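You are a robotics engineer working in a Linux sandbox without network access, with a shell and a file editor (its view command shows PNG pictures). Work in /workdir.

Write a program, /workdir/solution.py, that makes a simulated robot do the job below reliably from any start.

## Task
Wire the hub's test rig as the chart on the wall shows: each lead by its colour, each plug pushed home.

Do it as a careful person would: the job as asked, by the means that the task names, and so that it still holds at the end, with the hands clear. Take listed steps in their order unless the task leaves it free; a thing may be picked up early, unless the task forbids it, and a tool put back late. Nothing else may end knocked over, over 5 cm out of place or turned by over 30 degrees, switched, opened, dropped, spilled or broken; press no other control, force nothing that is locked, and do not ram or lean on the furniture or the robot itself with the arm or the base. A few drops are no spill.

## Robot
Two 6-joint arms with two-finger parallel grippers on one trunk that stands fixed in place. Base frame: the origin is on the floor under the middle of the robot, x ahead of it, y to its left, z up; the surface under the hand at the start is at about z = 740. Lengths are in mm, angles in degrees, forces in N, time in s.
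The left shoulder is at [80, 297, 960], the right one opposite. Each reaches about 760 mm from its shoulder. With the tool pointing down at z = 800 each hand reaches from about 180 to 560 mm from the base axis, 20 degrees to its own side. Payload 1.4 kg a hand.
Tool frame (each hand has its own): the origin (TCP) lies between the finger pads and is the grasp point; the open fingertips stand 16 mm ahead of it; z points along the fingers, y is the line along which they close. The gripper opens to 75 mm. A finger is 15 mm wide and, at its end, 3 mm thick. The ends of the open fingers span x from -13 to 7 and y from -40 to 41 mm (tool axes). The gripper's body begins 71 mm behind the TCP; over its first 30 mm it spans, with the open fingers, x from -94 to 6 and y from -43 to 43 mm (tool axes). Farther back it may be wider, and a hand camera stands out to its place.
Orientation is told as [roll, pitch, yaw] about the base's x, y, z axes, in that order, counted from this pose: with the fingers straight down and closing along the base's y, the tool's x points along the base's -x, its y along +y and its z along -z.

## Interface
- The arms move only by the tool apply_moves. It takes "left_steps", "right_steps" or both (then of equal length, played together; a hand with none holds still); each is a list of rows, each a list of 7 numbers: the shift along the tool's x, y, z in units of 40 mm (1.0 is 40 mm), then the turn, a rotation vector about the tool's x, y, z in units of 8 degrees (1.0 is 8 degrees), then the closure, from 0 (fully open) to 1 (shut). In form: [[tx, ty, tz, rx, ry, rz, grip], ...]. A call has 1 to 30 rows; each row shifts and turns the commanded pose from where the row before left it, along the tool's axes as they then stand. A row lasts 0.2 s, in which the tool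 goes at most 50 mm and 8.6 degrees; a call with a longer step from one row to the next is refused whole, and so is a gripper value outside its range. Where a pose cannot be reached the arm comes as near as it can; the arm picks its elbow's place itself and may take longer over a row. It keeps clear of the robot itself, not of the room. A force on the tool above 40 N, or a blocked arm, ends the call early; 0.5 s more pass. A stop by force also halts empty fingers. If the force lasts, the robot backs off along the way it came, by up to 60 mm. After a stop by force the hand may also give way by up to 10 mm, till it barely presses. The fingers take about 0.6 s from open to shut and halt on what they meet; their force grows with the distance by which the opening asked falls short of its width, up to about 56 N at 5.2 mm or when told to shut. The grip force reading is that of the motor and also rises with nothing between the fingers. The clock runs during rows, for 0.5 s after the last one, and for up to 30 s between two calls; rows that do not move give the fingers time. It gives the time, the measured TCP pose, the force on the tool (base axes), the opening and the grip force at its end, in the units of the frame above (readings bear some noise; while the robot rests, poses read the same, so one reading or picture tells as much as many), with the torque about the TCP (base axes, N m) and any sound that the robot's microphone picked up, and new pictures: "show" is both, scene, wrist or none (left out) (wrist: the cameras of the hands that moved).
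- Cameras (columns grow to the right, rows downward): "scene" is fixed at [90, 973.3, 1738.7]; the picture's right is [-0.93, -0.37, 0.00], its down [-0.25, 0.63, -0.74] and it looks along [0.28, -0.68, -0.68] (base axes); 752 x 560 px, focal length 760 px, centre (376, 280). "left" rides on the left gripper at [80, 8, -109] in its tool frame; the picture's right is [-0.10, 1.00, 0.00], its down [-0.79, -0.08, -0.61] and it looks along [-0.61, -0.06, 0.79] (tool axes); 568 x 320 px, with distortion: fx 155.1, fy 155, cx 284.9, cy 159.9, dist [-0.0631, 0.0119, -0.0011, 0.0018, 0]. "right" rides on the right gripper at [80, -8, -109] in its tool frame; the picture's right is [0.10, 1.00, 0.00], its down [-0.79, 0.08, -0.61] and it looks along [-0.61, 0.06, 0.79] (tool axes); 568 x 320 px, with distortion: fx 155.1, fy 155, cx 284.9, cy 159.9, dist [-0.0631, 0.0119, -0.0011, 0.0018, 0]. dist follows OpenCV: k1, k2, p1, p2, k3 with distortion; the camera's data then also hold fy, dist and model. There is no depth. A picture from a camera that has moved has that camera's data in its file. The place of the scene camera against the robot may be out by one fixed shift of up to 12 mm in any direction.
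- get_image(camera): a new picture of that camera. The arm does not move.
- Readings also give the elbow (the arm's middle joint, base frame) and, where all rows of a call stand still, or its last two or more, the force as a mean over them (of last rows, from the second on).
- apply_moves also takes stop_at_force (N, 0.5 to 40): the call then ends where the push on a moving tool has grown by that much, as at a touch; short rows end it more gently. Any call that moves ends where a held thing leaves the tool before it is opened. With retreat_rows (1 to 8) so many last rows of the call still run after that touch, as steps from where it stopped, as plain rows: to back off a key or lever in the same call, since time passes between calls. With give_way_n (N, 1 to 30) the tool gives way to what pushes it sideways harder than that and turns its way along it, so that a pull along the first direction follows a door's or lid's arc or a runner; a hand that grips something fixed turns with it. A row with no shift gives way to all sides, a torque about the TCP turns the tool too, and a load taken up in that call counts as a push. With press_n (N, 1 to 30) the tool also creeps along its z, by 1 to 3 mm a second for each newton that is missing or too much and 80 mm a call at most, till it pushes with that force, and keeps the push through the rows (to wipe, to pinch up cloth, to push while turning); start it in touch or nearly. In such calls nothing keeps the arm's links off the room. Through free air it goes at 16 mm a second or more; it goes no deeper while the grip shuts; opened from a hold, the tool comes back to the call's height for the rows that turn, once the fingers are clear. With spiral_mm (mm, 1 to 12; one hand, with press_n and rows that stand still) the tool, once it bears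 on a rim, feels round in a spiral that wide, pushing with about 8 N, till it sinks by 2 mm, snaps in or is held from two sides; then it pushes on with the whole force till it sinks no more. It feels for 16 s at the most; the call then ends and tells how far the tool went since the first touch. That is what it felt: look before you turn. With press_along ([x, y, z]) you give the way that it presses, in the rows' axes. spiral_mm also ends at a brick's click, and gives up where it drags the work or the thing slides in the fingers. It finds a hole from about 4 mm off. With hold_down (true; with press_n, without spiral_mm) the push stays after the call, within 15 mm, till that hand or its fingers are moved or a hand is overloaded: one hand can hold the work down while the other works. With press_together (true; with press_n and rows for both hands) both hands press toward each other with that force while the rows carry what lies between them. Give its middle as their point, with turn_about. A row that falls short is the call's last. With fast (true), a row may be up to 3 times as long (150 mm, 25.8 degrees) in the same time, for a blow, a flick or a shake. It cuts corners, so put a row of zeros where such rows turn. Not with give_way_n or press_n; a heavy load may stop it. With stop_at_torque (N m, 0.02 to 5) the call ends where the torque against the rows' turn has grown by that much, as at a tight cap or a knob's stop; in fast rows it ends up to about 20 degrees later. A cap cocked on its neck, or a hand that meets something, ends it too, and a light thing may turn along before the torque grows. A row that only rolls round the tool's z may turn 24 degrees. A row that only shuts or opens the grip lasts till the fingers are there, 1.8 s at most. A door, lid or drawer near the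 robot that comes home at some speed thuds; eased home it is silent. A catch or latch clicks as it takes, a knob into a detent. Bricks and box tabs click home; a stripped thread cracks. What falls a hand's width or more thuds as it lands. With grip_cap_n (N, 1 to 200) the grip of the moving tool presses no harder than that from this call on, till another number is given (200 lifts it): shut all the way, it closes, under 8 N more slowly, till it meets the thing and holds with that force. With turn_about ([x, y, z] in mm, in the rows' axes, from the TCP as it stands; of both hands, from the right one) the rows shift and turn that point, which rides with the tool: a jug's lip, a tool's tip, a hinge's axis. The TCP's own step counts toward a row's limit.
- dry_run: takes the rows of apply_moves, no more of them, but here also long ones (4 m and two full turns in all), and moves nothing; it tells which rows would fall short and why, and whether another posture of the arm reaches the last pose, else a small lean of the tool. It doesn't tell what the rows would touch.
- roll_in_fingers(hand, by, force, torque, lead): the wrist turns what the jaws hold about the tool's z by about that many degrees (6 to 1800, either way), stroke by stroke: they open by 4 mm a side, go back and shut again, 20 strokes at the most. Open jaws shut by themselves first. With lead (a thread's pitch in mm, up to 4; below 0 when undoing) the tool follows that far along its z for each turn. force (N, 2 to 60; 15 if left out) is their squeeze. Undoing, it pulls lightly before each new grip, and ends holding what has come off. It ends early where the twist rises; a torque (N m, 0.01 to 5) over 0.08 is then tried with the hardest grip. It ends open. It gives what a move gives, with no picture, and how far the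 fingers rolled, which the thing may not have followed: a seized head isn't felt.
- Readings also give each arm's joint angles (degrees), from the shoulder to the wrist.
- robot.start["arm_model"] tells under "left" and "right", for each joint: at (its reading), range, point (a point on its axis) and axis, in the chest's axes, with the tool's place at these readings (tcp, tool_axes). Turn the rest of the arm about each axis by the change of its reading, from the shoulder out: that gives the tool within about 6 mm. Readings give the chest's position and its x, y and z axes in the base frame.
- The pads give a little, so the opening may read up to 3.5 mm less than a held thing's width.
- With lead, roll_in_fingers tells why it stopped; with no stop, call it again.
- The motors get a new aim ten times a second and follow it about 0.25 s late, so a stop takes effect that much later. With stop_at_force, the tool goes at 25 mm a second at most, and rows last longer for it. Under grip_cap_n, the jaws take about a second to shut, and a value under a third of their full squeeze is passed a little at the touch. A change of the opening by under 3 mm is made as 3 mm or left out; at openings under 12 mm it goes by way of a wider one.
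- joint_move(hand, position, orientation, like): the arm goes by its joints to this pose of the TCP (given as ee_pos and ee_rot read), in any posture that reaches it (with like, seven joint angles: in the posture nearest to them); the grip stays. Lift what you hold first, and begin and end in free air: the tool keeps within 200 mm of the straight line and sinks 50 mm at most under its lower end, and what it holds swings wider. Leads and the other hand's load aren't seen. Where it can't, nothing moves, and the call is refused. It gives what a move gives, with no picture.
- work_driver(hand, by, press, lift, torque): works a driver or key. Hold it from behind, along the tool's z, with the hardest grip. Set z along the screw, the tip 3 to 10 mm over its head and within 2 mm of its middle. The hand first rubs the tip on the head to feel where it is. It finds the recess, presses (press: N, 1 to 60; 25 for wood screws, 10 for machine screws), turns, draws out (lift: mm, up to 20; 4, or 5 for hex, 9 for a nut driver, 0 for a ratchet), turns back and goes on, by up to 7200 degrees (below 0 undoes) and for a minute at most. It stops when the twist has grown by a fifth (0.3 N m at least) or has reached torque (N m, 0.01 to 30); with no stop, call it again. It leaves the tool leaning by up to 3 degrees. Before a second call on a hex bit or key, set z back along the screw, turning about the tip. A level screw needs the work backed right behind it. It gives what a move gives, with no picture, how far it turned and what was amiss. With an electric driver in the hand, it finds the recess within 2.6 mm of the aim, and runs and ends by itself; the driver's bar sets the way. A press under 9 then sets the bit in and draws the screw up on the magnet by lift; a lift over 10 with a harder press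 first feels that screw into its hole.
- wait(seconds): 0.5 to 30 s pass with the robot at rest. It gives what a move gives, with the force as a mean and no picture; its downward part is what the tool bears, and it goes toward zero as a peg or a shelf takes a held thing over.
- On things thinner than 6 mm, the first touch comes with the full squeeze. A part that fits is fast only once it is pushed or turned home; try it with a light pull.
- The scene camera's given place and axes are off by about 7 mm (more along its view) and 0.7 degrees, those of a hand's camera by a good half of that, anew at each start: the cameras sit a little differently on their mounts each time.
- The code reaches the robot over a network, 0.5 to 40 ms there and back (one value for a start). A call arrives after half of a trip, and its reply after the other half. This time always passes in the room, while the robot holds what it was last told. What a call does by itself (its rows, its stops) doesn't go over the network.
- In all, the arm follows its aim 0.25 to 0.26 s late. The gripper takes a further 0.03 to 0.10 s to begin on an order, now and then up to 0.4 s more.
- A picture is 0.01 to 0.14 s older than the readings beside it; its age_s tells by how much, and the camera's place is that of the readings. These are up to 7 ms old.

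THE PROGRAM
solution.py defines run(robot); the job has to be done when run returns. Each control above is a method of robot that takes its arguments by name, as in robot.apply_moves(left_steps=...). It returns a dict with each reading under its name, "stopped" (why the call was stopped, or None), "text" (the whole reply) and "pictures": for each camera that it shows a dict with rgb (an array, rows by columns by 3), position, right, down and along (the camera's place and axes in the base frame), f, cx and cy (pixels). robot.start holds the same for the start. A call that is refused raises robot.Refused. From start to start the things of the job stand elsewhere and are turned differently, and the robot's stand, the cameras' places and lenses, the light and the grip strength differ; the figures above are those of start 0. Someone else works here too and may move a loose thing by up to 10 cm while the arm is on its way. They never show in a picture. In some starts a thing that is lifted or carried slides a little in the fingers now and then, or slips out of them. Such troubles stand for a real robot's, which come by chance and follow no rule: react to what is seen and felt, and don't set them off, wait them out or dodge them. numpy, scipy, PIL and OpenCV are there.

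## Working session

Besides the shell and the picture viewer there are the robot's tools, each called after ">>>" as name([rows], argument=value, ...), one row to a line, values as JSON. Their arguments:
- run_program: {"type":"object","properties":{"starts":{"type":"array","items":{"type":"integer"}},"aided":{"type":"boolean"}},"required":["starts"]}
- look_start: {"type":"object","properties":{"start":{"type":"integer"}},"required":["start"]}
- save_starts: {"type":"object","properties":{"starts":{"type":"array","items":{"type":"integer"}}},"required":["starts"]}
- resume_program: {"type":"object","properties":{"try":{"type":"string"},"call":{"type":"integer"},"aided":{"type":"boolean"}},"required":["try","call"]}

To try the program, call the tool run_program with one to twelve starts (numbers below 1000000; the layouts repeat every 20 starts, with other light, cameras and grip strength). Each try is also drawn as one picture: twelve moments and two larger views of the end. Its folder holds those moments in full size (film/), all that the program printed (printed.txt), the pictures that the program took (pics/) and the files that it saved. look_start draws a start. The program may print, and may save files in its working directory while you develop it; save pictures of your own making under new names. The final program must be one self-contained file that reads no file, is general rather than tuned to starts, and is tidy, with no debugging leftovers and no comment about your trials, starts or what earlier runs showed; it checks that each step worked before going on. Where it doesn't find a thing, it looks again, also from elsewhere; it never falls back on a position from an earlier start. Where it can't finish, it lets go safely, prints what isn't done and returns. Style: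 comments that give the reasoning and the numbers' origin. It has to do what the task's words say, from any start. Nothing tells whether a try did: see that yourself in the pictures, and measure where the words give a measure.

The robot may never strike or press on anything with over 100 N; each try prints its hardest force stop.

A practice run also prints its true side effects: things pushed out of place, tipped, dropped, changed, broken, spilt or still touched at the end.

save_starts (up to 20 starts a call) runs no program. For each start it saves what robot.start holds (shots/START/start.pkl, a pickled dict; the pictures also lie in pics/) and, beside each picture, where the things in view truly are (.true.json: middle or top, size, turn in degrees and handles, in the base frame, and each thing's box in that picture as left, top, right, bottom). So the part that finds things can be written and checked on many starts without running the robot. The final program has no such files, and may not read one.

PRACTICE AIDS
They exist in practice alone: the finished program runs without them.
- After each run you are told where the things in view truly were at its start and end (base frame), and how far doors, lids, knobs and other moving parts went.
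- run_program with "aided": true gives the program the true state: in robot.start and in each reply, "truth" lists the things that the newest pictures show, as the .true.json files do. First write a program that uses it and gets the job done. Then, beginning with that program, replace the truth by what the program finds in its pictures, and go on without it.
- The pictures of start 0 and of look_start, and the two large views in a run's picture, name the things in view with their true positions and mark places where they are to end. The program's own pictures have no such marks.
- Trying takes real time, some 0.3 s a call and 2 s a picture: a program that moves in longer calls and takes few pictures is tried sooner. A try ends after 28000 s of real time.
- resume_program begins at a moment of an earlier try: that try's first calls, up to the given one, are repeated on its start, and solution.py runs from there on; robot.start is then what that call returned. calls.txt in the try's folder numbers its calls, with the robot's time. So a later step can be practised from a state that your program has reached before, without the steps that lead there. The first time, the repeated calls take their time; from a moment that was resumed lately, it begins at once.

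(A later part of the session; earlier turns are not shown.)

```bash
cd /workdir && cat src/00* 2>/dev/null; cat src/20_rig.py
```

```text
# ------------------------------------------------------------------- the rig
# The rig's make: five boxes screwed to one plate, their fronts flush and all
# sockets in one row. The numbers were measured from close pictures (good to
# 0.2 mm); "s" is the distance to the right of the first socket, so y = -s.

BENCH = -47.4   # the bench top lies this far under the row of sockets
WALL = 157.0    # and the chart this far behind the fronts

SOCKETS = {     # name: (s, the kind of plug that it takes)
    "network LAN": (0, "network"), "computer LAN": (60, "network"),
    "computer 12 V": (96, "round"), "computer USB": (132, "wide"),
    "supply 12 V": (196, "round"), "supply 5 V": (236, "round"),
    "hub 5 V": (302, "round"), "hub HOST": (332, "narrow"),
    "hub 1": (362, "wide"), "hub 2": (392, "wide"), "hub 3": (422, "wide"), "hub 4": (452, "wide"),
    "tester A": (533, "narrow"), "tester B": (569, "narrow"),
    "tester C": (605, "narrow"), "tester D": (641, "narrow"),
}
MOUTHS = {"network": (13.2, 9.4), "round": (6.2, 6.2), "wide": (13.0, 5.4), "narrow": (9.2, 3.4)}
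FRONTS = [      # left, right, bottom, top, grey of the paint, grey of the print
    (-22, 24, -43, 38, 180, 35), (41, 152, -43, 49, 46, 200), (172, 260, -43, 78, 85, 205),
    (283.5, 470, -15, 39, 118, 35), (503, 669, -43, 79, 60, 205),
]
DISPLAYS = [(180.2, 254.0, 34.1, 57.9), (520.0, 653.5, 34.1, 57.9)]
LABELS = [      # text, middle (s, z), width, height
    ("NETWORK", 0.23, 31.46, 39.6, 5.7), ("LAN", 0.58, 17.61, 23.8, 8.6),
    ("TEST COMPUTER", 96.87, 41.47, 97.4, 8.4), ("LAN", 60.37, 17.63, 23.9, 8.7),
    ("12 V", 96.34, 17.84, 25.1, 8.7), ("USB", 131.98, 17.78, 24.3, 8.8),
    ("POWER SUPPLY", 217.45, 71.51, 78.0, 7.1), ("12 V", 196.28, 17.69, 25.1, 8.7),
    ("5 V", 236.11, 17.61, 23.3, 11.0), ("DESK HUB", 376.93, 31.52, 67.0, 9.3),
    ("5 V", 302.0, 17.64, 23.4, 10.9), ("HOST", 332.1, 17.64, 25.2, 6.5),
    ("1", 360.79, 17.6, 5.3, 10.9), ("2", 391.49, 17.71, 7.9, 10.9),
    ("3", 421.54, 17.67, 7.7, 10.9), ("4", 451.59, 17.53, 9.1, 11.1),
    ("LOAD TESTER", 586.41, 71.49, 90.3, 9.5), ("A", 532.5, 17.42, 10.9, 11.2),
    ("B", 568.62, 17.67, 9.6, 10.9), ("C", 604.49, 17.71, 10.0, 11.0), ("D", 640.58, 17.66, 9.6, 10.8),
]
STRIP = (-70.0, 720.0, -60.0, 120.0)   # the part of the front plane that is looked at


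def draw_front():
    """The rig's front as a grey drawing, 4 pixels to the mm."""
    image = np.full((int(4 * (STRIP[3] - STRIP[2])), int(4 * (STRIP[1] - STRIP[0]))), 120, np.float32)
    s = STRIP[0] + (np.arange(image.shape[1]) + 0.5) / 4
    z = STRIP[3] - (np.arange(image.shape[0]) + 0.5) / 4

    def paint(cover, grey):
        image[:] += np.clip(cover, 0, 1) * (grey - image)

    def box(left, right, bottom, top):
        across = np.clip(4 * np.minimum(s - left, right - s) + 0.5, 0, 1)
        return np.outer(np.clip(4 * np.minimum(z - bottom, top - z) + 0.5, 0, 1), across)

    for *edges, grey, _ in FRONTS:
        paint(box(*edges), grey)
    for left, right, bottom, top in DISPLAYS:
        paint(box(left - 1, right + 1, bottom - 1, top + 1), 35)
        paint(box(left, right, bottom, top), 133)
    for at, kind in SOCKETS.values():
        for rim, grey in ((0.9, 105), (0, 35)):
            w, h = np.array(MOUTHS[kind]) / 2 + rim
            disc = 4 * (w - np.hypot(s - at, z[:, None])) + 0.5
            paint(disc if kind == "round" else box(at - w, at + w, -h, h), grey)
    font = ImageFont.load_default(100)
    for text, at, level, width, height in LABELS:
        sheet = Image.new("L", (1100, 160))
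        ImageDraw.Draw(sheet).text((20, 10), text, 255, font, stroke_width=3)
        word = np.asarray(sheet.crop(sheet.getbbox()), np.float32) / 255
        u = ((s - at) / width + 0.5) * word.shape[1] + 9.5
        v = ((level - z) / height + 0.5) * word.shape[0] + 9.5
        cover = View.sample(blur(np.pad(word, 10), 2), np.stack(np.meshgrid(u, v), -1))
        paint(cover, next(f[5] for f in FRONTS if f[0] < at < f[1]))
    return image


def landmarks():
    """Small patches of the front (left, right, bottom, top) that fix a camera well."""
    patches = []
    for _, at, level, width, height in LABELS:
        pieces = max(1, round(width / 30))
        cuts = at + np.linspace(-1, 1, pieces + 1) * (width / 2 + (4 if width < 12 else 1.5))
        patches += [(a, b, level - height / 2 - 2, level + height / 2 + 2) for a, b in zip(cuts, cuts[1:])]
    for left, right, bottom, top in DISPLAYS:
        patches += [(left - 4, left + 12, bottom - 4, top + 4), (right - 12, right + 4, bottom - 4, top + 4)]
    return patches


class RigFinder:
    """Finds where a camera is from the print on the rig's front.

    The picture is redrawn as the front would look from straight ahead if the
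    camera's guessed pose were right. Where patches of the drawing turn up in
    it tells how the pose has to be corrected; this is done from coarse to fine.
    """

    def __init__(self):
        self.drawing = draw_front()
        self.scaled = {}
        self.fine = landmarks()
        self.coarse = [(-22, 24, -10, 38), (41, 152, -10, 49), (172, 260, -10, 78), (283, 365, -15, 39),
                       (345, 410, -15, 39), (385, 470, -15, 39), (503, 590, -10, 79), (582, 669, -10, 79)]

    def _scale(self, mm):
        if mm not in self.scaled:
            s = np.arange(STRIP[0], STRIP[1], mm)
            z = np.arange(STRIP[3], STRIP[2], -mm)
            S, Z = np.meshgrid(s, z)
            pixels = np.stack([4 * (S - STRIP[0]) - 0.5, 4 * (STRIP[3] - Z) - 0.5], -1)
            self.scaled[mm] = np.stack([0 * S, -S, Z], -1), View.sample(blur(self.drawing, 4 * mm), pixels)
        return self.scaled[mm]

    def matches(self, view, patches, mm, reach, least):
        """For each patch that is found: its place on the rig, its pixel and its likeness."""
        plane, drawing = self._scale(mm)
        pixels = view.project(plane)
        seen = view.inside(pixels)
        strip = view.sample(view.grey, pixels)
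        places, found, likeness = [], [], []
        pad = int(reach / mm)
        for left, right, bottom, top in patches:
            u0, u1 = int((left - STRIP[0]) / mm), int((right - STRIP[0]) / mm) + 2
            v0, v1 = int((STRIP[3] - top) / mm), int((STRIP[3] - bottom) / mm) + 2
            a, b = max(u0 - pad, 0), max(v0 - pad, 0)
            if not seen[b:v1 + pad, a:u1 + pad].any():
                continue
            score = cv2.matchTemplate(strip[b:v1 + pad, a:u1 + pad], drawing[v0:v1, u0:u1], cv2.TM_CCOEFF_NORMED)
            _, best, _, (i, j) = cv2.minMaxLoc(score)
            if best < least or not (0 < i < score.shape[1] - 1 and 0 < j < score.shape[0] - 1):
                continue
            if not seen[b + j:b + j + v1 - v0, a + i:a + i + u1 - u0].all():
                continue
            across, down = peak(score[j, i - 1:i + 2]), peak(score[j - 1:j + 2, i])
            middle = plane[(v0 + v1) // 2, (u0 + u1) // 2]
            places.append(middle)
            found.append(middle - mm * np.array([0, a + i + across - u0, b + j + down - v0]))
            likeness.append(best)
        return np.reshape(places, (-1, 3)), view.project(np.reshape(found, (-1, 3))), np.array(likeness)

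    def locate(self, view, doubt):
        """Correct view.T, whose error (a nudge) has the covariance `doubt`.

        Returns the information matrix of what was seen, or None, with view.T
        left as it was, if too few landmarks agree.
        """
        guess = view.T
        whiten = np.linalg.inv(np.linalg.cholesky(doubt))
        stages = [(self.fine, 1.0, 8, 0.6, 1.0), (self.fine, 0.6, 3, 0.7, 0.2)]
        if np.trace(doubt[:3, :3]) > 6 ** 2:
            stages = [(self.coarse, 2.0, 50, 0.5, 3.0), (self.coarse, 2.0, 20, 0.5, 2.0)] + stages[:1] + stages
        for patches, mm, reach, least, noise in stages:
            places, pixels, _ = self.matches(view, patches, mm, reach, least)
            if len(places) < 2:
                view.T = guess
                return None
            start = view.T

            def misfit(x):
                error = (view.project(places, start @ nudge(x)) - pixels) / noise
                error /= (1 + (error ** 2).sum(1, keepdims=True) / 4) ** 0.35   # lets wrong matches count little
                return np.r_[error.ravel(), whiten @ nudge_of(inverse(guess) @ start @ nudge(x))]

            fit = least_squares(misfit, np.zeros(6), x_scale=[1, 1, 1, 0.2, 0.2, 0.2], method="lm")
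            view.T = start @ nudge(fit.x)
        agree = np.linalg.norm(view.project(places) - pixels, axis=1) < 0.5
        view.landmarks = int(agree.sum())
        if agree.sum() < 6 or agree.mean() < 0.6:
            view.T = guess
            return None
        seen = fit.jac[:-6][np.repeat(agree, 2)]
        return seen.T @ seen

    def discover(self, view, camera):
        """Find the rig in a picture whose camera has the pose `camera` over the floor. Returns the rig's pose or None.

        The hub, the one large yellow thing with that print, gives the first guess.
        """
        hue, colour, light = cv2.split(cv2.cvtColor(blur(view.rgb, 1).astype(np.uint8), cv2.COLOR_RGB2HSV))
        yellow = (hue > 16) & (hue < 32) & (colour > 140) & (light > 70)
        _, _, stats, middles = cv2.connectedComponentsWithStats(yellow.astype(np.uint8))
        for blob in 1 + np.argsort(-stats[1:, cv2.CC_STAT_AREA])[:4]:
            view.T = camera
            hub = view.on_level(middles[blob], BENCH_HEIGHT - BENCH + 22)[0]
            for farther in (0, -30, 30, -60, 60):
                rig = shift(*(hub + [farther - 12, 377, -22]))
                view.T = inverse(rig) @ camera
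                if self.locate(view, np.diag([25, 25, 25, 3, 3, 3]) ** 2) is not None and view.landmarks >= 9:
                    return camera @ inverse(view.T)
        return None


def peak(three):
    """Where a parabola through three neighbouring values peaks."""
    return 0.5 * (three[0] - three[2]) / min(three[0] - 2 * three[1] + three[2], -1e-9)


BENCH_HEIGHT = 740.0   # over the floor, as the robot's description gives it
```

```bash
cd /workdir && cat src/30_arm.py
```

```text
# ------------------------------------------------------------------ the arms

JOINTS = [0, 1, 3, 4, 5, 6]   # of the seven angles that are told, the third is a dummy

# A finger's cross sections in the tool frame, measured from its outline in the
# hand cameras: z, x of its far edge, x of its near edge, thickness at each.
FINGER = [(16, -7.2, 6.2, 2.5, 3.1), (-13, -27.3, 7.6, 4.0, 7.4), (-35, -40.1, 7.6, 8.0, 16.5),
          (-71, -94.0, 7.6, 10.0, 30.0)]


def finger_pieces(gap, sections=3):
    """Both fingers as convex pieces of eight corners each."""
    pieces = []
    for side in (1, -1):
        rings = [[(far, side * (gap / 2 + 0.7), z), (near, side * (gap / 2 + 0.7), z),
                  (near, side * (gap / 2 + thick), z), (far, side * (gap / 2 + thin), z)]
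                 for z, far, near, thin, thick in FINGER[:sections]]
        pieces += [np.array(a + b) for a, b in zip(rings, rings[1:])]
    return pieces


def finger_outline(view, gap, mount):
    """Points on the fingers' outline (tool frame) and its outward direction in the picture."""
    points, outward = [], []
    for piece in finger_pieces(gap):
        pixels = view.project(piece, mount)
        hull = cv2.convexHull(pixels.astype(np.float32), returnPoints=False)[:, 0]
        for a, b in zip(hull, np.roll(hull, -1)):
            if piece[a, 2] != piece[b, 2] or piece[a, 2] == FINGER[0][0]:   # no cut between two pieces
                along = pixels[b] - pixels[a]
                count = max(1, int(np.linalg.norm(along) / 3))
                points += [piece[a] + (piece[b] - piece[a]) * (k + 0.5) / count for k in range(count)]
                outward += [np.array([along[1], -along[0]]) / np.linalg.norm(along)] * count
    return np.array(points), np.array(outward)


class Chain:
    """An arm's kinematics as the motors see it, in the base frame."""

    def __init__(self, start, side):
        model = start["arm_model"][side]
        chest = pose(np.array(start["chest axes"], float).T, start["chest position"])
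        self.zero = np.array(model["at"])[JOINTS]
        self.limits = np.array(model["range"])[JOINTS]
        self.points = carry(chest, np.array(model["point"])[JOINTS])
        axes = np.array(model["axis"])[JOINTS] @ chest[:3, :3].T
        self.axes = axes / np.linalg.norm(axes, axis=1, keepdims=True)
        self.tool = chest @ pose(Rotation.from_matrix(np.array(model["tool_axes"]).T).as_matrix(), model["tcp"])

    def forward(self, q):
        """The tool's pose, and its Jacobian in mm and degrees for each degree."""
        T, axes, points = np.eye(4), [], []
        for axis, point, angle in zip(self.axes, self.points, q - self.zero):
            axes.append(T[:3, :3] @ axis)
            points.append(carry(T, point))
            R = turn(axis * angle)
            T = T @ pose(R, point - R @ point)
        T = T @ self.tool
        return T, np.vstack([np.radians(np.cross(axes, T[:3, 3] - np.array(points))).T, np.transpose(axes)])

    def solve(self, goal, q):
        """Joint angles near q that put the tool at goal, or None."""
        q = np.array(q, float)
        for _ in range(40):
            T, J = self.forward(q)
            error = np.r_[goal[:3, 3] - T[:3, 3], turn_of(goal[:3, :3] @ T[:3, :3].T)]
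            if np.abs(error).max() < 0.01:
                return q
            step = np.linalg.lstsq(J, error, rcond=None)[0]
            q += step / max(1, np.abs(step).max() / 15)
        return None


class Arm:
    """One arm with its hand camera. Poses going in and out are true poses in the rig frame.

    The motors' readings are off by some degrees, so a Kalman filter keeps
    estimating 18 numbers from each picture of the rig: the joints' offsets,
    the camera's seat on the hand and the rig's place before the robot.
    """

    # How far a joint's command must lead it before it moves (measured on slow sweeps).
    LAG = np.array([0.3, 0.85, 0.45, 0.7, 0.4, 0.4])
    # The joints are springs: 80 and, in the wrist, 10 N m to the radian (from force readings against their lag).
    STIFFNESS = np.array([80e3, 80e3, 80e3, 10e3, 10e3, 10e3])
    WRIST_PITCH = np.eye(6)[3]

    def __init__(self, robot, side, finder, rig):
        self.robot, self.side, self.finder = robot, side, finder
        self.chain = Chain(robot.start, side)
        self.reading = robot.start
        self.command = self.told()
        self.opening = 75.0
        self.heard = ""
        self.rows = []
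        self.bound_for = self.angles()
        self.seat = inverse(self.told()) @ View(robot.start["pictures"][side]).told
        self.rig = rig
        self.state = np.zeros(18)
        self.doubt = np.diag(np.r_[1, 1, 1, 3, 1, 4, 4, 4, 4, 0.4, 0.4, 0.4, 15, 15, 8, 0.3, 0.3, 1] ** 2)
        self.last_look = self.angles()

    # --- where the hand is

    def told(self):
        return pose(euler(*self.reading[self.side + "_ee_rot"]) @ FINGERS_DOWN, self.reading[self.side + "_ee_pos"])

    def angles(self):
        """The motors' angles; the pose is told more finely than they are."""
        coarse = np.array(self.reading[self.side + "_joint angles"])[JOINTS]
        fine = self.chain.solve(self.told(), coarse)
        return coarse if fine is None else fine

    def tool(self, q=None, state=None):
        q = self.angles() if q is None else q
        state = self.state if state is None else state
        return inverse(self.rig @ nudge(state[12:])) @ self.chain.forward(q + state[:6])[0]

    def mount(self, state=None):
        return self.seat @ nudge((self.state if state is None else state)[6:12])

    def rig_pose(self):
        return self.rig @ nudge(self.state[12:])

    def angles_for(self, goal, near=None):
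        near = self.chain.zero * [0, 1, 1, 1, 1, 0] if near is None else near
        q = self.chain.solve(self.rig_pose() @ goal, near + self.state[:6])
        return None if q is None else q - self.state[:6]

    def reaches(self, *goals):
        """Whether the arm takes all these poses with room to spare, in its joints and from the robot's stand."""
        for goal in goals:
            q = self.angles_for(goal)
            if q is None or np.any(q < self.chain.limits[:, 0] + [5, 5, 30, 5, 5, 5]):   # nor with a straight elbow
                return False
            if np.any(q > self.chain.limits[:, 1] - 5):
                return False
            # Dry runs show the stand to bar the camera within 190 and the fingers within 230 mm.
            places = carry(self.rig_pose() @ goal, [self.seat[:3, 3], (0, 0, 0)])
            if np.any((places[:, 0] < (197, 237)) & (places[:, 2] < 880)):
                return False
        return True

    def rates(self, q, point):
        """How a point of the tool moves with each joint, in mm to the degree."""
        here = carry(self.tool(q), point)
        return np.transpose([(carry(self.tool(q + 0.01 * e), point) - here) / 0.01 for e in np.eye(6)])

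    def lead(self, q, point, force):
        """How far each joint's command must lead it to press with this force at a point of the tool."""
        return np.degrees(np.degrees(self.rates(q, point).T @ np.array(force, float)) / self.STIFFNESS)

    def gap(self):
        return self.reading[self.side + "_opening"]

    def force(self):
        return np.array(self.reading.get(self.side + "_mean force", self.reading[self.side + "_wrist_force"]))

    def look(self, tag=''):
        """End the moves, take a picture and learn from it. Its `fixed` tells whether the rig was seen."""
        self.go()
        view = View(self.robot.get_image(camera=self.side)["pictures"][self.side])
        q = self.angles()
        # Play and sag in the joints change with every move, the more the longer it is.
        wander = 0.1 + 0.008 * np.minimum(np.abs(q - self.last_look), 30)
        self.doubt[:6, :6] += np.diag(wander ** 2)
        self.last_look = q
        for _ in range(2):
            guess = self.tool(q) @ self.mount()
            H = np.transpose([nudge_of(inverse(guess) @ self.tool(q, x) @ self.mount(x)) / 0.01
                              for x in self.state + 0.01 * np.eye(18)])
            expected = H @ self.doubt @ H.T
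            view.T = guess
            information = self.finder.locate(view, expected)
            view.fixed = information is not None
            if not view.fixed:
                break
            correction = nudge_of(inverse(guess) @ view.T)
            linear = np.abs(correction[3:]).max() < 1   # a longer step has to be taken again from where it ends
            self.learn(H, correction, information if linear else np.zeros((6, 6)))
            if linear:
                break
        view.tool = view.T @ inverse(self.mount())
        view.gap = self.gap()
        note(self, view, tag)   #DBG
        return view

    def learn(self, H, correction, information):
        """Kalman update: a fit with this information has moved H @ state by `correction`."""
        expected = H @ self.doubt @ H.T
        gain = self.doubt @ H.T @ np.linalg.inv(expected)
        self.state = self.state + gain @ correction
        doubt = self.doubt - gain @ (expected - np.linalg.inv(np.linalg.inv(expected) + information)) @ gain.T
        self.doubt = (doubt + doubt.T) / 2

    def find_fingers(self, groups):
        """Learn the camera's seat from the fingers' outline. Each group holds views with one opening.

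        The fingers are darker than nearly all that passes behind them, so the
        brightest value of each pixel leaves them alone on a light ground.
        """
        view = groups[0][0]
        images = [blur(np.max([v.grey for v in group], 0), 0.7) for group in groups]
        gaps = [group[0].gap for group in groups]
        H = np.eye(18)[6:12]
        whiten = np.linalg.inv(np.linalg.cholesky(H @ self.doubt @ H.T))
        start = self.mount()

        def contrast(offset):
            total = 0.0
            for image, (points, outward) in zip(images, outlines):
                pixels = view.project(points, start @ nudge(offset))[None]
                total += (view.sample(image, pixels + 1.5 * outward) - view.sample(image, pixels - 1.5 * outward)).sum()
            return total

        outlines = [finger_outline(view, gap, start) for gap in gaps]
        grid = np.arange(-12.0, 12.1, 1.5)
        x = max((np.array([a, b, c, 0, 0, 0]) for a in grid for b in grid for c in (-7, 0, 7)), key=contrast)
        for reach in (4, 3, 2, 2):
            steps = np.arange(-reach, reach + 0.01, 0.25)
            edges = []
            for image, gap in zip(images, gaps):
                points, outward = finger_outline(view, gap, start @ nudge(x))
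                pixels = view.project(points, start @ nudge(x))
                profile = view.sample(image, pixels[:, None] + outward[:, None] * steps[:, None])
                rise = np.gradient(cv2.GaussianBlur(profile, (9, 1), 2), axis=1)
                edges.append((points, outward, pixels + outward * steps[rise.argmax(1), None]))
            points, outward, pixels = (np.concatenate(part) for part in zip(*edges))

            def misfit(x):
                return np.r_[((view.project(points, start @ nudge(x)) - pixels) * outward).sum(1) / 0.5, whiten @ x]

            fit = least_squares(misfit, x, loss="soft_l1")
            x = fit.x
        if np.median(np.abs(fit.fun[:-6])) > 1:
            return False
        self.learn(H, x, fit.jac[:-6].T @ fit.jac[:-6])
        return True

    # --- moving: rows are gathered, and played by go() or look()

    def send(self, posture, step=45.0):
        """Add rows, of at most `step` mm and 8 degrees, that take the motors' command to this posture."""
        goal = self.chain.forward(posture)[0]
        way, spin = goal[:3, 3] - self.command[:3, 3], turn_of(inverse(self.command) @ goal)
        count = int(max(1, np.ceil(np.linalg.norm(way) / step), np.ceil(np.linalg.norm(spin) / 8)))
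        for k in range(count):
            axes = self.command[:3, :3] @ turn(spin * k / count)
            self.rows.append([*(axes.T @ way / count / 40), *(spin / count / 8), 1 - self.opening / 75])
        self.command = goal

    def pause(self, rows=1):
        self.rows += [[0.0] * 6 + [1 - self.opening / 75]] * rows

    def grip(self, opening):
        self.opening = opening
        self.pause(2)

    def move(self, *goals, step=45.0):
        """Go through these poses, leading each joint by its lag."""
        for goal in goals:
            q, aim = self.bound_for, self.angles_for(goal)
            if aim is None:
                continue
            if abs(aim[5] - q[5]) > 90:   # the shorter way round might run into the wrist's stop
                halfway = pose(self.tool((q + aim) / 2)[:3, :3], (self.tool(q)[:3, 3] + goal[:3, 3]) / 2)
                between = self.angles_for(halfway, (q + aim) / 2)
                self.send((q + aim) / 2 if between is None else between, step)
            self.send(aim + self.LAG * np.clip((aim - q) / 0.3, -1, 1), step)
            self.bound_for = aim

    def travel(self, goal, height=32.0, step=45.0):
        """Go to a pose by way of a height that clears the plugs and their cords."""
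        ends = (self.tool(self.bound_for), goal)
        self.move(*[shift(z=height - T[2, 3]) @ T for T in ends if T[2, 3] < height - 8], goal, step=step)

    def go(self):
        """Play the rows. Returns whether all of them ran."""
        rows, self.rows = np.array(self.rows).tolist(), []
        whole = True
        while rows and whole:
            self.reading = self.robot.apply_moves(**{self.side + "_steps": rows[:30]})
            self.heard += self.reading.get("heard", "")
            rows = rows[30:]
            whole = not self.reading["stopped"] and "out of reach" not in self.reading["text"]
        if not whole:
            log("halt", self.side, odd(self.reading))   #DBG
            self.regain()
        self.bound_for = self.angles()
        return whole

    def regain(self):
        """After a halt the commanded pose is unknown; a joint move to where the tool stands sets it anew."""
        self.command = self.told()
        try:
            self.reading = self.robot.joint_move(hand=self.side, position=self.reading[self.side + "_ee_pos"],
                                                 orientation=self.reading[self.side + "_ee_rot"],
                                                 like=self.reading[self.side + "_joint angles"])
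        except self.robot.Refused as refusal:
            print("The %s arm goes on from its measured pose: %s" % (self.side, refusal))

    def commanded(self):
        return self.chain.solve(self.command, self.angles())
```

```bash
cd /workdir && cat src/40_plugs.py src/45_bench.py
```

```text
# ----------------------------------------------------------------- the plugs
# A plug's frame has its origin in the middle of the shoulder where the metal
# tip leaves the body, x towards the tip and z up as the plug lies.


class Plug:
    """One make of plug: body and tip as (length, width, height), and the cone that takes the cord."""

    def __init__(self, body, tip, cone, round_=False):
        self.body, self.tip, self.cone, self.round = body, tip, cone, round_
        length, wide, narrow = cone
        self.parts = [prism(0, tip[0], tip[1:], tip[1:], round_),
                      prism(-body[0], 0, body[1:], body[1:], round_),
                      prism(-body[0] - length, -body[0], (narrow, narrow), (wide, wide), True)]


def prism(back, front, back_size, front_size, round_):
    """The faces of a box or cone along x, as quadrilaterals with their outward normals."""
    if round_:
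        angles = np.arange(10) * np.pi / 5
        ring = 0.51 * np.c_[np.cos(angles), np.sin(angles)]
    else:
        ring = 0.5 * np.array([(1, 1), (-1, 1), (-1, -1), (1, -1)])
    n = len(ring)
    a, b = np.c_[np.full(n, back), ring * back_size], np.c_[np.full(n, front), ring * front_size]
    faces = [(a[k], a[(k + 1) % n], b[(k + 1) % n], b[k]) for k in range(n)]
    for k in range(n // 2 - 1):
        corners = [k, k + 1, n - 2 - k, n - 1 - k]
        faces += [b[corners], a[corners[::-1]]]
    faces = np.array(faces)
    normals = np.cross(faces[:, 2] - faces[:, 0], faces[:, 3] - faces[:, 1])
    return faces, normals / np.linalg.norm(normals, axis=1, keepdims=True)


PLUGS = {
    "wide": Plug((25.5, 15.6, 7.6), (7.7, 12, 4.5), (12, 7.5, 4.2)),
    "narrow": Plug((25.5, 12.2, 6.3), (4.8, 8.3, 2.6), (12, 6.3, 4.2)),
    "round": Plug((25.7, 9.6, 9.6), (8, 4.6, 4.6), (12, 7.5, 4.2), True),
    "network": Plug((25.5, 13.7, 11.8), (10.4, 12.4, 7.2), (12, 7.5, 4.2)),
}
ON_SIDE = {kind: Plug(*[(length, height, width) for length, width, height in (plug.body, plug.tip)], plug.cone)
           for kind, plug in PLUGS.items() if not plug.round}


def edge_ramps(corners, pixels):
    """For polygons (..., corner, 2), clockwise on the screen: how much of each pixel lies within each edge."""
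    along = np.roll(corners, -1, axis=-2) - corners
    inward = np.stack([along[..., 1], -along[..., 0]], -1) / (np.linalg.norm(along, axis=-1, keepdims=True) + 1e-9)
    depth = inward.astype(np.float32) @ pixels.T - (inward * corners).sum(-1, keepdims=True).astype(np.float32)
    return np.clip(depth + 0.5, 0, 1)


class Patch:
    """The part of a picture round a plug, and how well a pose of the plug explains it.

    The plug is drawn as layers whose colours are left free (so light and
    reflections need not be known); the best colours follow by least squares.
    """

    def __init__(self, view, plug, T, margin=6):
        self.view = view
        outline = view.project(carry(T, np.concatenate([faces.reshape(-1, 3) for faces, _ in plug.parts])))
        self.low = np.maximum(np.floor(outline.min(0)).astype(int) - margin, 0)
        high = np.minimum(np.ceil(outline.max(0)).astype(int) + margin + 1, view.grey.shape[::-1])
        self.usable = bool(np.all(high - self.low > 2 * margin) and np.all(high - self.low < 200))
        if not self.usable:
            return
        self.shape = tuple((high - self.low)[::-1])
        self.pixels = np.stack(np.meshgrid(*map(np.arange, self.shape[::-1])), -1).reshape(-1, 2).astype(np.float32)
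        self.image = blur(view.rgb[self.low[1]:high[1], self.low[0]:high[0]], 0.5).reshape(-1, 3)
        self.fingers = np.zeros(len(self.pixels), np.float32)
        for piece in finger_pieces(view.gap, 4):
            hull = cv2.convexHull(view.project(carry(view.tool, piece)).astype(np.float32), clockwise=True)[:, 0]
            self.fingers = np.maximum(self.fingers, edge_ramps(hull - self.low, self.pixels).min(0))
        cover = 1 - self.layers(plug, T)[:, :, -1]
        distance = cv2.distanceTransform((cover < 0.5).astype(np.uint8), cv2.DIST_L2, 3).ravel()
        hidden = cv2.dilate(self.fingers.reshape(self.shape), np.ones((3, 3))).ravel()
        self.used = np.flatnonzero((distance <= margin) & (hidden < 0.5))
        self.usable = len(self.used) > 100
        self.weight = np.ones(len(self.used), np.float32)
        self.place = (self.pixels[self.used] - self.pixels[self.used].mean(0)) / 20 if self.usable else None

    def layers(self, plug, T):
        """Cover and shading of tip, body and cone, and what is left of the background."""
        eye = carry(inverse(T), self.view.T[:3, 3])
        free = np.ones(len(self.pixels), np.float32)
        drawn = np.zeros((3, 4, len(self.pixels)), np.float32)
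        order = (0, 1, 2) if eye[0] > 0 else (2, 1, 0) if eye[0] < -plug.body[0] else (1, 0, 2)
        for k in order:
            faces, normals = plug.parts[k]
            facing = ((eye - faces[:, 0]) * normals).sum(1) > 0
            ramps = edge_ramps(self.view.project(carry(T, faces[facing])) - self.low, self.pixels)
            cover = np.maximum(ramps[:, 0] + ramps[:, 2] - 1, 0) * np.maximum(ramps[:, 1] + ramps[:, 3] - 1, 0)
            drawn[k] = np.c_[np.ones(facing.sum()), normals[facing]].T.astype(np.float32) @ cover * free
            free = np.maximum(free - drawn[k, 0], 0)
        stack = np.vstack([drawn[0, [0, 2]], drawn[1], drawn[2, [0, 2, 3]], free])
        return blur(np.ascontiguousarray(stack.T).reshape(*self.shape, -1), 0.85)

    def basis(self, plug, T):
        layers = self.layers(plug, T)
        free = layers[:, :, -1]
        shade = [(free * blur(1 - free, sigma)).ravel()[self.used] for sigma in (2.0, 4.5)]   # its shadow
        layers = layers.reshape(len(self.pixels), -1)[self.used]
        return np.c_[layers, layers[:, -1:] * self.place, np.transpose(shade)]

    def explain(self, plug, T):
        """Fit the colours for this pose and weigh the pixels anew. Returns the weighted error."""
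        basis, image = self.basis(plug, T), self.image[self.used]
        for _ in range(2):
            weighted = basis * self.weight[:, None]
            self.solver = np.linalg.inv(weighted.T @ weighted + 0.03 * np.eye(basis.shape[1])) @ weighted.T
            self.colours = self.solver @ (image * self.weight[:, None])
            error = image - basis @ self.colours
            # Hue is far steadier than brightness, so each mix of the colours counts by its own scatter.
            felt = error * self.weight[:, None]
            self.scatter = felt.T @ felt / (self.weight ** 2).sum() + np.eye(3)
            self.whiten = np.linalg.inv(np.linalg.cholesky(4 * self.scatter)).T.astype(np.float32)
            self.weight = 1 / np.sqrt(1 + ((error @ self.whiten) ** 2).sum(1) / 3)
        self.weighted, self.model = weighted, basis @ self.colours
        return (error * self.weight[:, None] @ self.whiten).ravel()

    def change(self, plug, T):
        """How the drawing changes with another pose, beyond what other colours could do."""
        delta = (self.basis(plug, T) @ self.colours - self.model) * self.weight[:, None]
        return ((delta - self.weighted @ (self.solver @ delta)) @ self.whiten).ravel()


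def fit_plug(views, plug, T, belief, rounds=8):
    """The pose near T that explains the views best, and its covariance; belief(T) adds whitened misfits."""
    steps = np.diag([0.2, 0.2, 0.2, 0.5, 0.5, 0.5])
    for k in range(rounds):
        if k % 3 == 0:
            patches = [p for p in (Patch(view, plug, T, 8 if k == 0 else 6) for view in views) if p.usable]
        misfit = np.concatenate([p.explain(plug, T) / 2 for p in patches] + [-belief(T)])
        J = np.transpose([np.concatenate([p.change(plug, T @ nudge(d)) / 2 for p in patches]
                                         + [belief(T @ nudge(d)) - belief(T)]) / d.sum() for d in steps])
        doubt = np.linalg.inv(J.T @ J)
        step = doubt @ J.T @ misfit
        T = T @ nudge(1.3 * step)
        if np.abs(step / steps.diagonal()).max() < 0.1:
            break
    return T, doubt, patches


def near(guess, sigmas):
    return lambda T: nudge_of(inverse(guess) @ T) / np.array(sigmas, float)


def lying_at(plug, x, y, yaw):
    return pose(euler(yaw=yaw), (x, y, BENCH + plug.body[2] / 2))


def middle(T):
    """The middle of the body of a plug with this pose."""
    return carry(T, [-12.5, 0, 0])


def fit_lying(views, plug, T):
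    """The pose of a plug that lies flat on the bench near T, and how much of the views it leaves unexplained."""
    start = lying_at(plug, T[0, 3], T[1, 3], heading(T))
    T, _, patches = fit_plug(views, plug, start, near(start, (10, 10, 0.1, 0.3, 0.3, 10)), 12)
    rest = np.mean([np.linalg.slogdet(p.scatter)[1] for p in patches]) if patches else np.inf
    return lying_at(plug, T[0, 3], T[1, 3], heading(T)), rest


# ------------------------------------------------- finding plugs on the bench

MAP_X, MAP_Y = np.arange(-4.0, -330, -1), np.arange(62.0, -728, -1)   # the bench as a map, 1 mm to the pixel


def hand_mask(view):
    """Which pixels the hand hides: the fingers, and all beyond them up to the gripper's body."""
    mask = np.zeros(view.grey.shape, np.uint8)
    body = np.array([(x, y, z) for x in (-94, 8) for y in (-52, 52) for z in (-69, -90)], float)
    for piece in finger_pieces(view.gap, 4) + [body]:
        cv2.fillConvexPoly(mask, cv2.convexHull(view.project(carry(view.tool, piece)).astype(np.int32)), 1)
    return cv2.dilate(mask, np.ones((7, 7))).astype(np.float32)


def from_above(view):
    """A picture laid on the map, as the logarithm of each colour over the bench's own, and a weight for each pixel.

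    Dividing by the bench takes out the light, the camera's colour cast and soft shadows.
    """
    X, Y = np.meshgrid(MAP_X, MAP_Y, indexing="ij")
    pixels = view.project(np.stack([X, Y, np.full_like(X, BENCH + 5)], -1))
    down, across = np.gradient(pixels, axis=0), np.gradient(pixels, axis=1)
    sharpness = np.abs(down[..., 0] * across[..., 1] - down[..., 1] * across[..., 0])
    seen = view.inside(pixels, 3) & (view.sample(hand_mask(view), pixels) < 0.1) & (sharpness > 0.05)
    if seen.sum() < 2000:
        return np.zeros((*X.shape, 3), np.float32), np.zeros(X.shape, np.float32)
    image = np.log(view.sample(view.rgb, pixels) + 4)
    small, bench = image[::3, ::3], np.median(image[seen], 0)
    for shade, tint in ((0.5, 0.08), (0.2, 0.05), (0.1, 0.04)):
        off = small - bench
        plain = (seen[::3, ::3] & (np.abs(off.mean(2)) < shade) & (off.std(2) < tint)).astype(np.float32)[..., None]
        bench = (blur(small * plain, 5) + 0.01 * bench) / (blur(plain, 5)[..., None] + 0.01)
    edge = np.minimum(cv2.distanceTransform(seen.astype(np.uint8), cv2.DIST_L2, 3) / 15, 1)
    return image - cv2.resize(bench, X.shape[::-1]), (edge ** 2 * np.minimum(sharpness, 1.5) ** 3).astype(np.float32)


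def bench_map(views):
    """The pictures blended into one map, each counting most where it is sharpest."""
    for view in views:
        if not hasattr(view, "map"):
            view.map = from_above(view)
    weight = sum(view.map[1] for view in views)
    return sum(view.map[0] * view.map[1][..., None] for view in views) / (weight[..., None] + 1e-9), weight


# The leads' colours as the map shows them (means over plug bodies).
COLOURS = {"orange": (0.21, -0.38, -1.27), "green": (-0.88, -0.08, -0.68), "red": (0.14, -1.0, -1.12),
           "purple": (-0.22, -0.70, 0.03), "blue": (-1.03, -0.44, 0.17)}


def ramp(value, none, full):
    return np.clip((value - none) / (full - none), 0, 1)


def colour_share(image, colour):
    """For each pixel of a map, how much of it (0 to 1) a lead of this colour covers."""
    image = blur(image, 0.8)
    light, blueness = image.mean(2), image[..., 2] - image[..., 0]
    if colour in COLOURS:
        tint, wanted = (np.exp(c) / np.exp(c).mean(-1, keepdims=True) - 1 for c in (image, np.array(COLOURS[colour])))
        along = tint @ wanted / np.linalg.norm(wanted)
        likeness = along / (np.linalg.norm(tint, axis=2) + 1e-6)
        return ramp(along / np.linalg.norm(wanted), 0.15, 0.75) * ramp(likeness, 0.94, 0.975)
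    neutral = ramp(image.std(2), 0.13, 0.07)
    if colour == "black":
        return ramp(light, -0.45, -1.0) * neutral
    if colour == "white":   # brighter and a little warmer than the bench
        return ramp(light, -0.1, 0.15) * ramp(blueness, -0.01, -0.035) * neutral
    # Grey is as bright as the bench, and only 4 % bluer.
    neutral = cv2.erode(ramp(image.std(2), 0.07, 0.045), np.ones((5, 5)))
    return ramp(blur(blueness, 1), 0.008, 0.032) * ramp(light, -0.9, -0.6) * neutral


def outline_samples(plug):
    """Groups of points round a plug's shoulder: (points, whether they show its colour, weight)."""
    length, half = plug.body[0], plug.body[1] / 2

    def patch(xs, ys):
        return np.array([(x, y) for x in xs for y in ys], float)

    front, rear = np.linspace(-2, -length / 2, 4), np.linspace(-length / 2, 2 - length, 4)
    across, beside = np.linspace(-1, 1, 5) * (half - 1.5), np.array([half + 4.0, half + 6.0])
    return [(patch(front, across), True, 1.5), (patch(rear, across), True, 1.5),
            (patch(-length - np.arange(2, 18, 3), [-1, 1]), True, 1.5),                  # cone and cord
            (patch([4, 7, 10, 13], np.linspace(-1, 1, 5) * half), False, 1.5),           # the metal tip
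            (patch(np.r_[front, rear], beside), False, 0.7), (patch(np.r_[front, rear], -beside), False, 0.7),
            (patch(-length - np.arange(6, 15, 3), [6.5, 8]), False, 0.5),
            (patch(-length - np.arange(6, 15, 3), [-6.5, -8]), False, 0.5)]


def outline_score(share, plug, places):
    """How plug-like (1 at best) the map is at each (x, y, heading)."""
    x, y, angle = places[:, :1], places[:, 1:2], np.radians(places[:, 2:])
    total = 0.0
    for points, coloured, weight in outline_samples(plug):
        u = MAP_Y[0] - (y + np.sin(angle) * points[:, 0] + np.cos(angle) * points[:, 1])
        v = MAP_X[0] - (x + np.cos(angle) * points[:, 0] - np.sin(angle) * points[:, 1])
        mean = View.sample(share, np.stack([u, v], -1)).mean(1)
        total = total + weight * (1 - mean if coloured else mean)
    return 1 - total / 3


def spot_plugs(share, kinds):
    """Plug-like places on a map of one colour, best first, as (score, kind, pose)."""
    thick = blur(share.astype(np.float32), 4)
    peaks = np.argwhere((thick > 0.5) & (thick == cv2.dilate(thick, np.ones((9, 9)))))
    grid = np.reshape(np.meshgrid(np.arange(-10, 11, 2.5), np.arange(-10, 11, 2.5), np.arange(0, 360, 10)), (3, -1)).T
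    grid[:, :2] += 12.5 * np.c_[np.cos(np.radians(grid[:, 2])), np.sin(np.radians(grid[:, 2]))]
    fine = np.reshape(np.meshgrid(*[np.linspace(-1, 1, 7)] * 3), (3, -1)).T * [2, 2, 7]
    spots = []
    for i, j in sorted(peaks, key=lambda p: -thick[p[0], p[1]])[:30]:
        for kind in kinds:
            best = np.array([MAP_X[i], MAP_Y[j], 0])
            for places in (grid, fine, fine / 2):
                scores = outline_score(share, PLUGS[kind], best + places)
                best = best + places[scores.argmax()]
            spots.append((scores.max(), kind, lying_at(PLUGS[kind], *best)))
    kept = []
    for spot in sorted(spots, key=lambda s: -s[0]):
        if all(np.linalg.norm(middle(spot[2]) - middle(other[2])) > 10 for other in kept):
            kept.append(spot)
    return kept


def on_top(upper, lower):
    """How many pixels of one lead's share lie in gaps of another's, as they do where it passes over."""
    disc = cv2.getStructuringElement(cv2.MORPH_ELLIPSE, (11, 11))
    lower = np.minimum(2 * lower, 1).astype(np.float32)
    return float(((cv2.morphologyEx(lower, cv2.MORPH_CLOSE, disc) - lower) * upper).sum())
```

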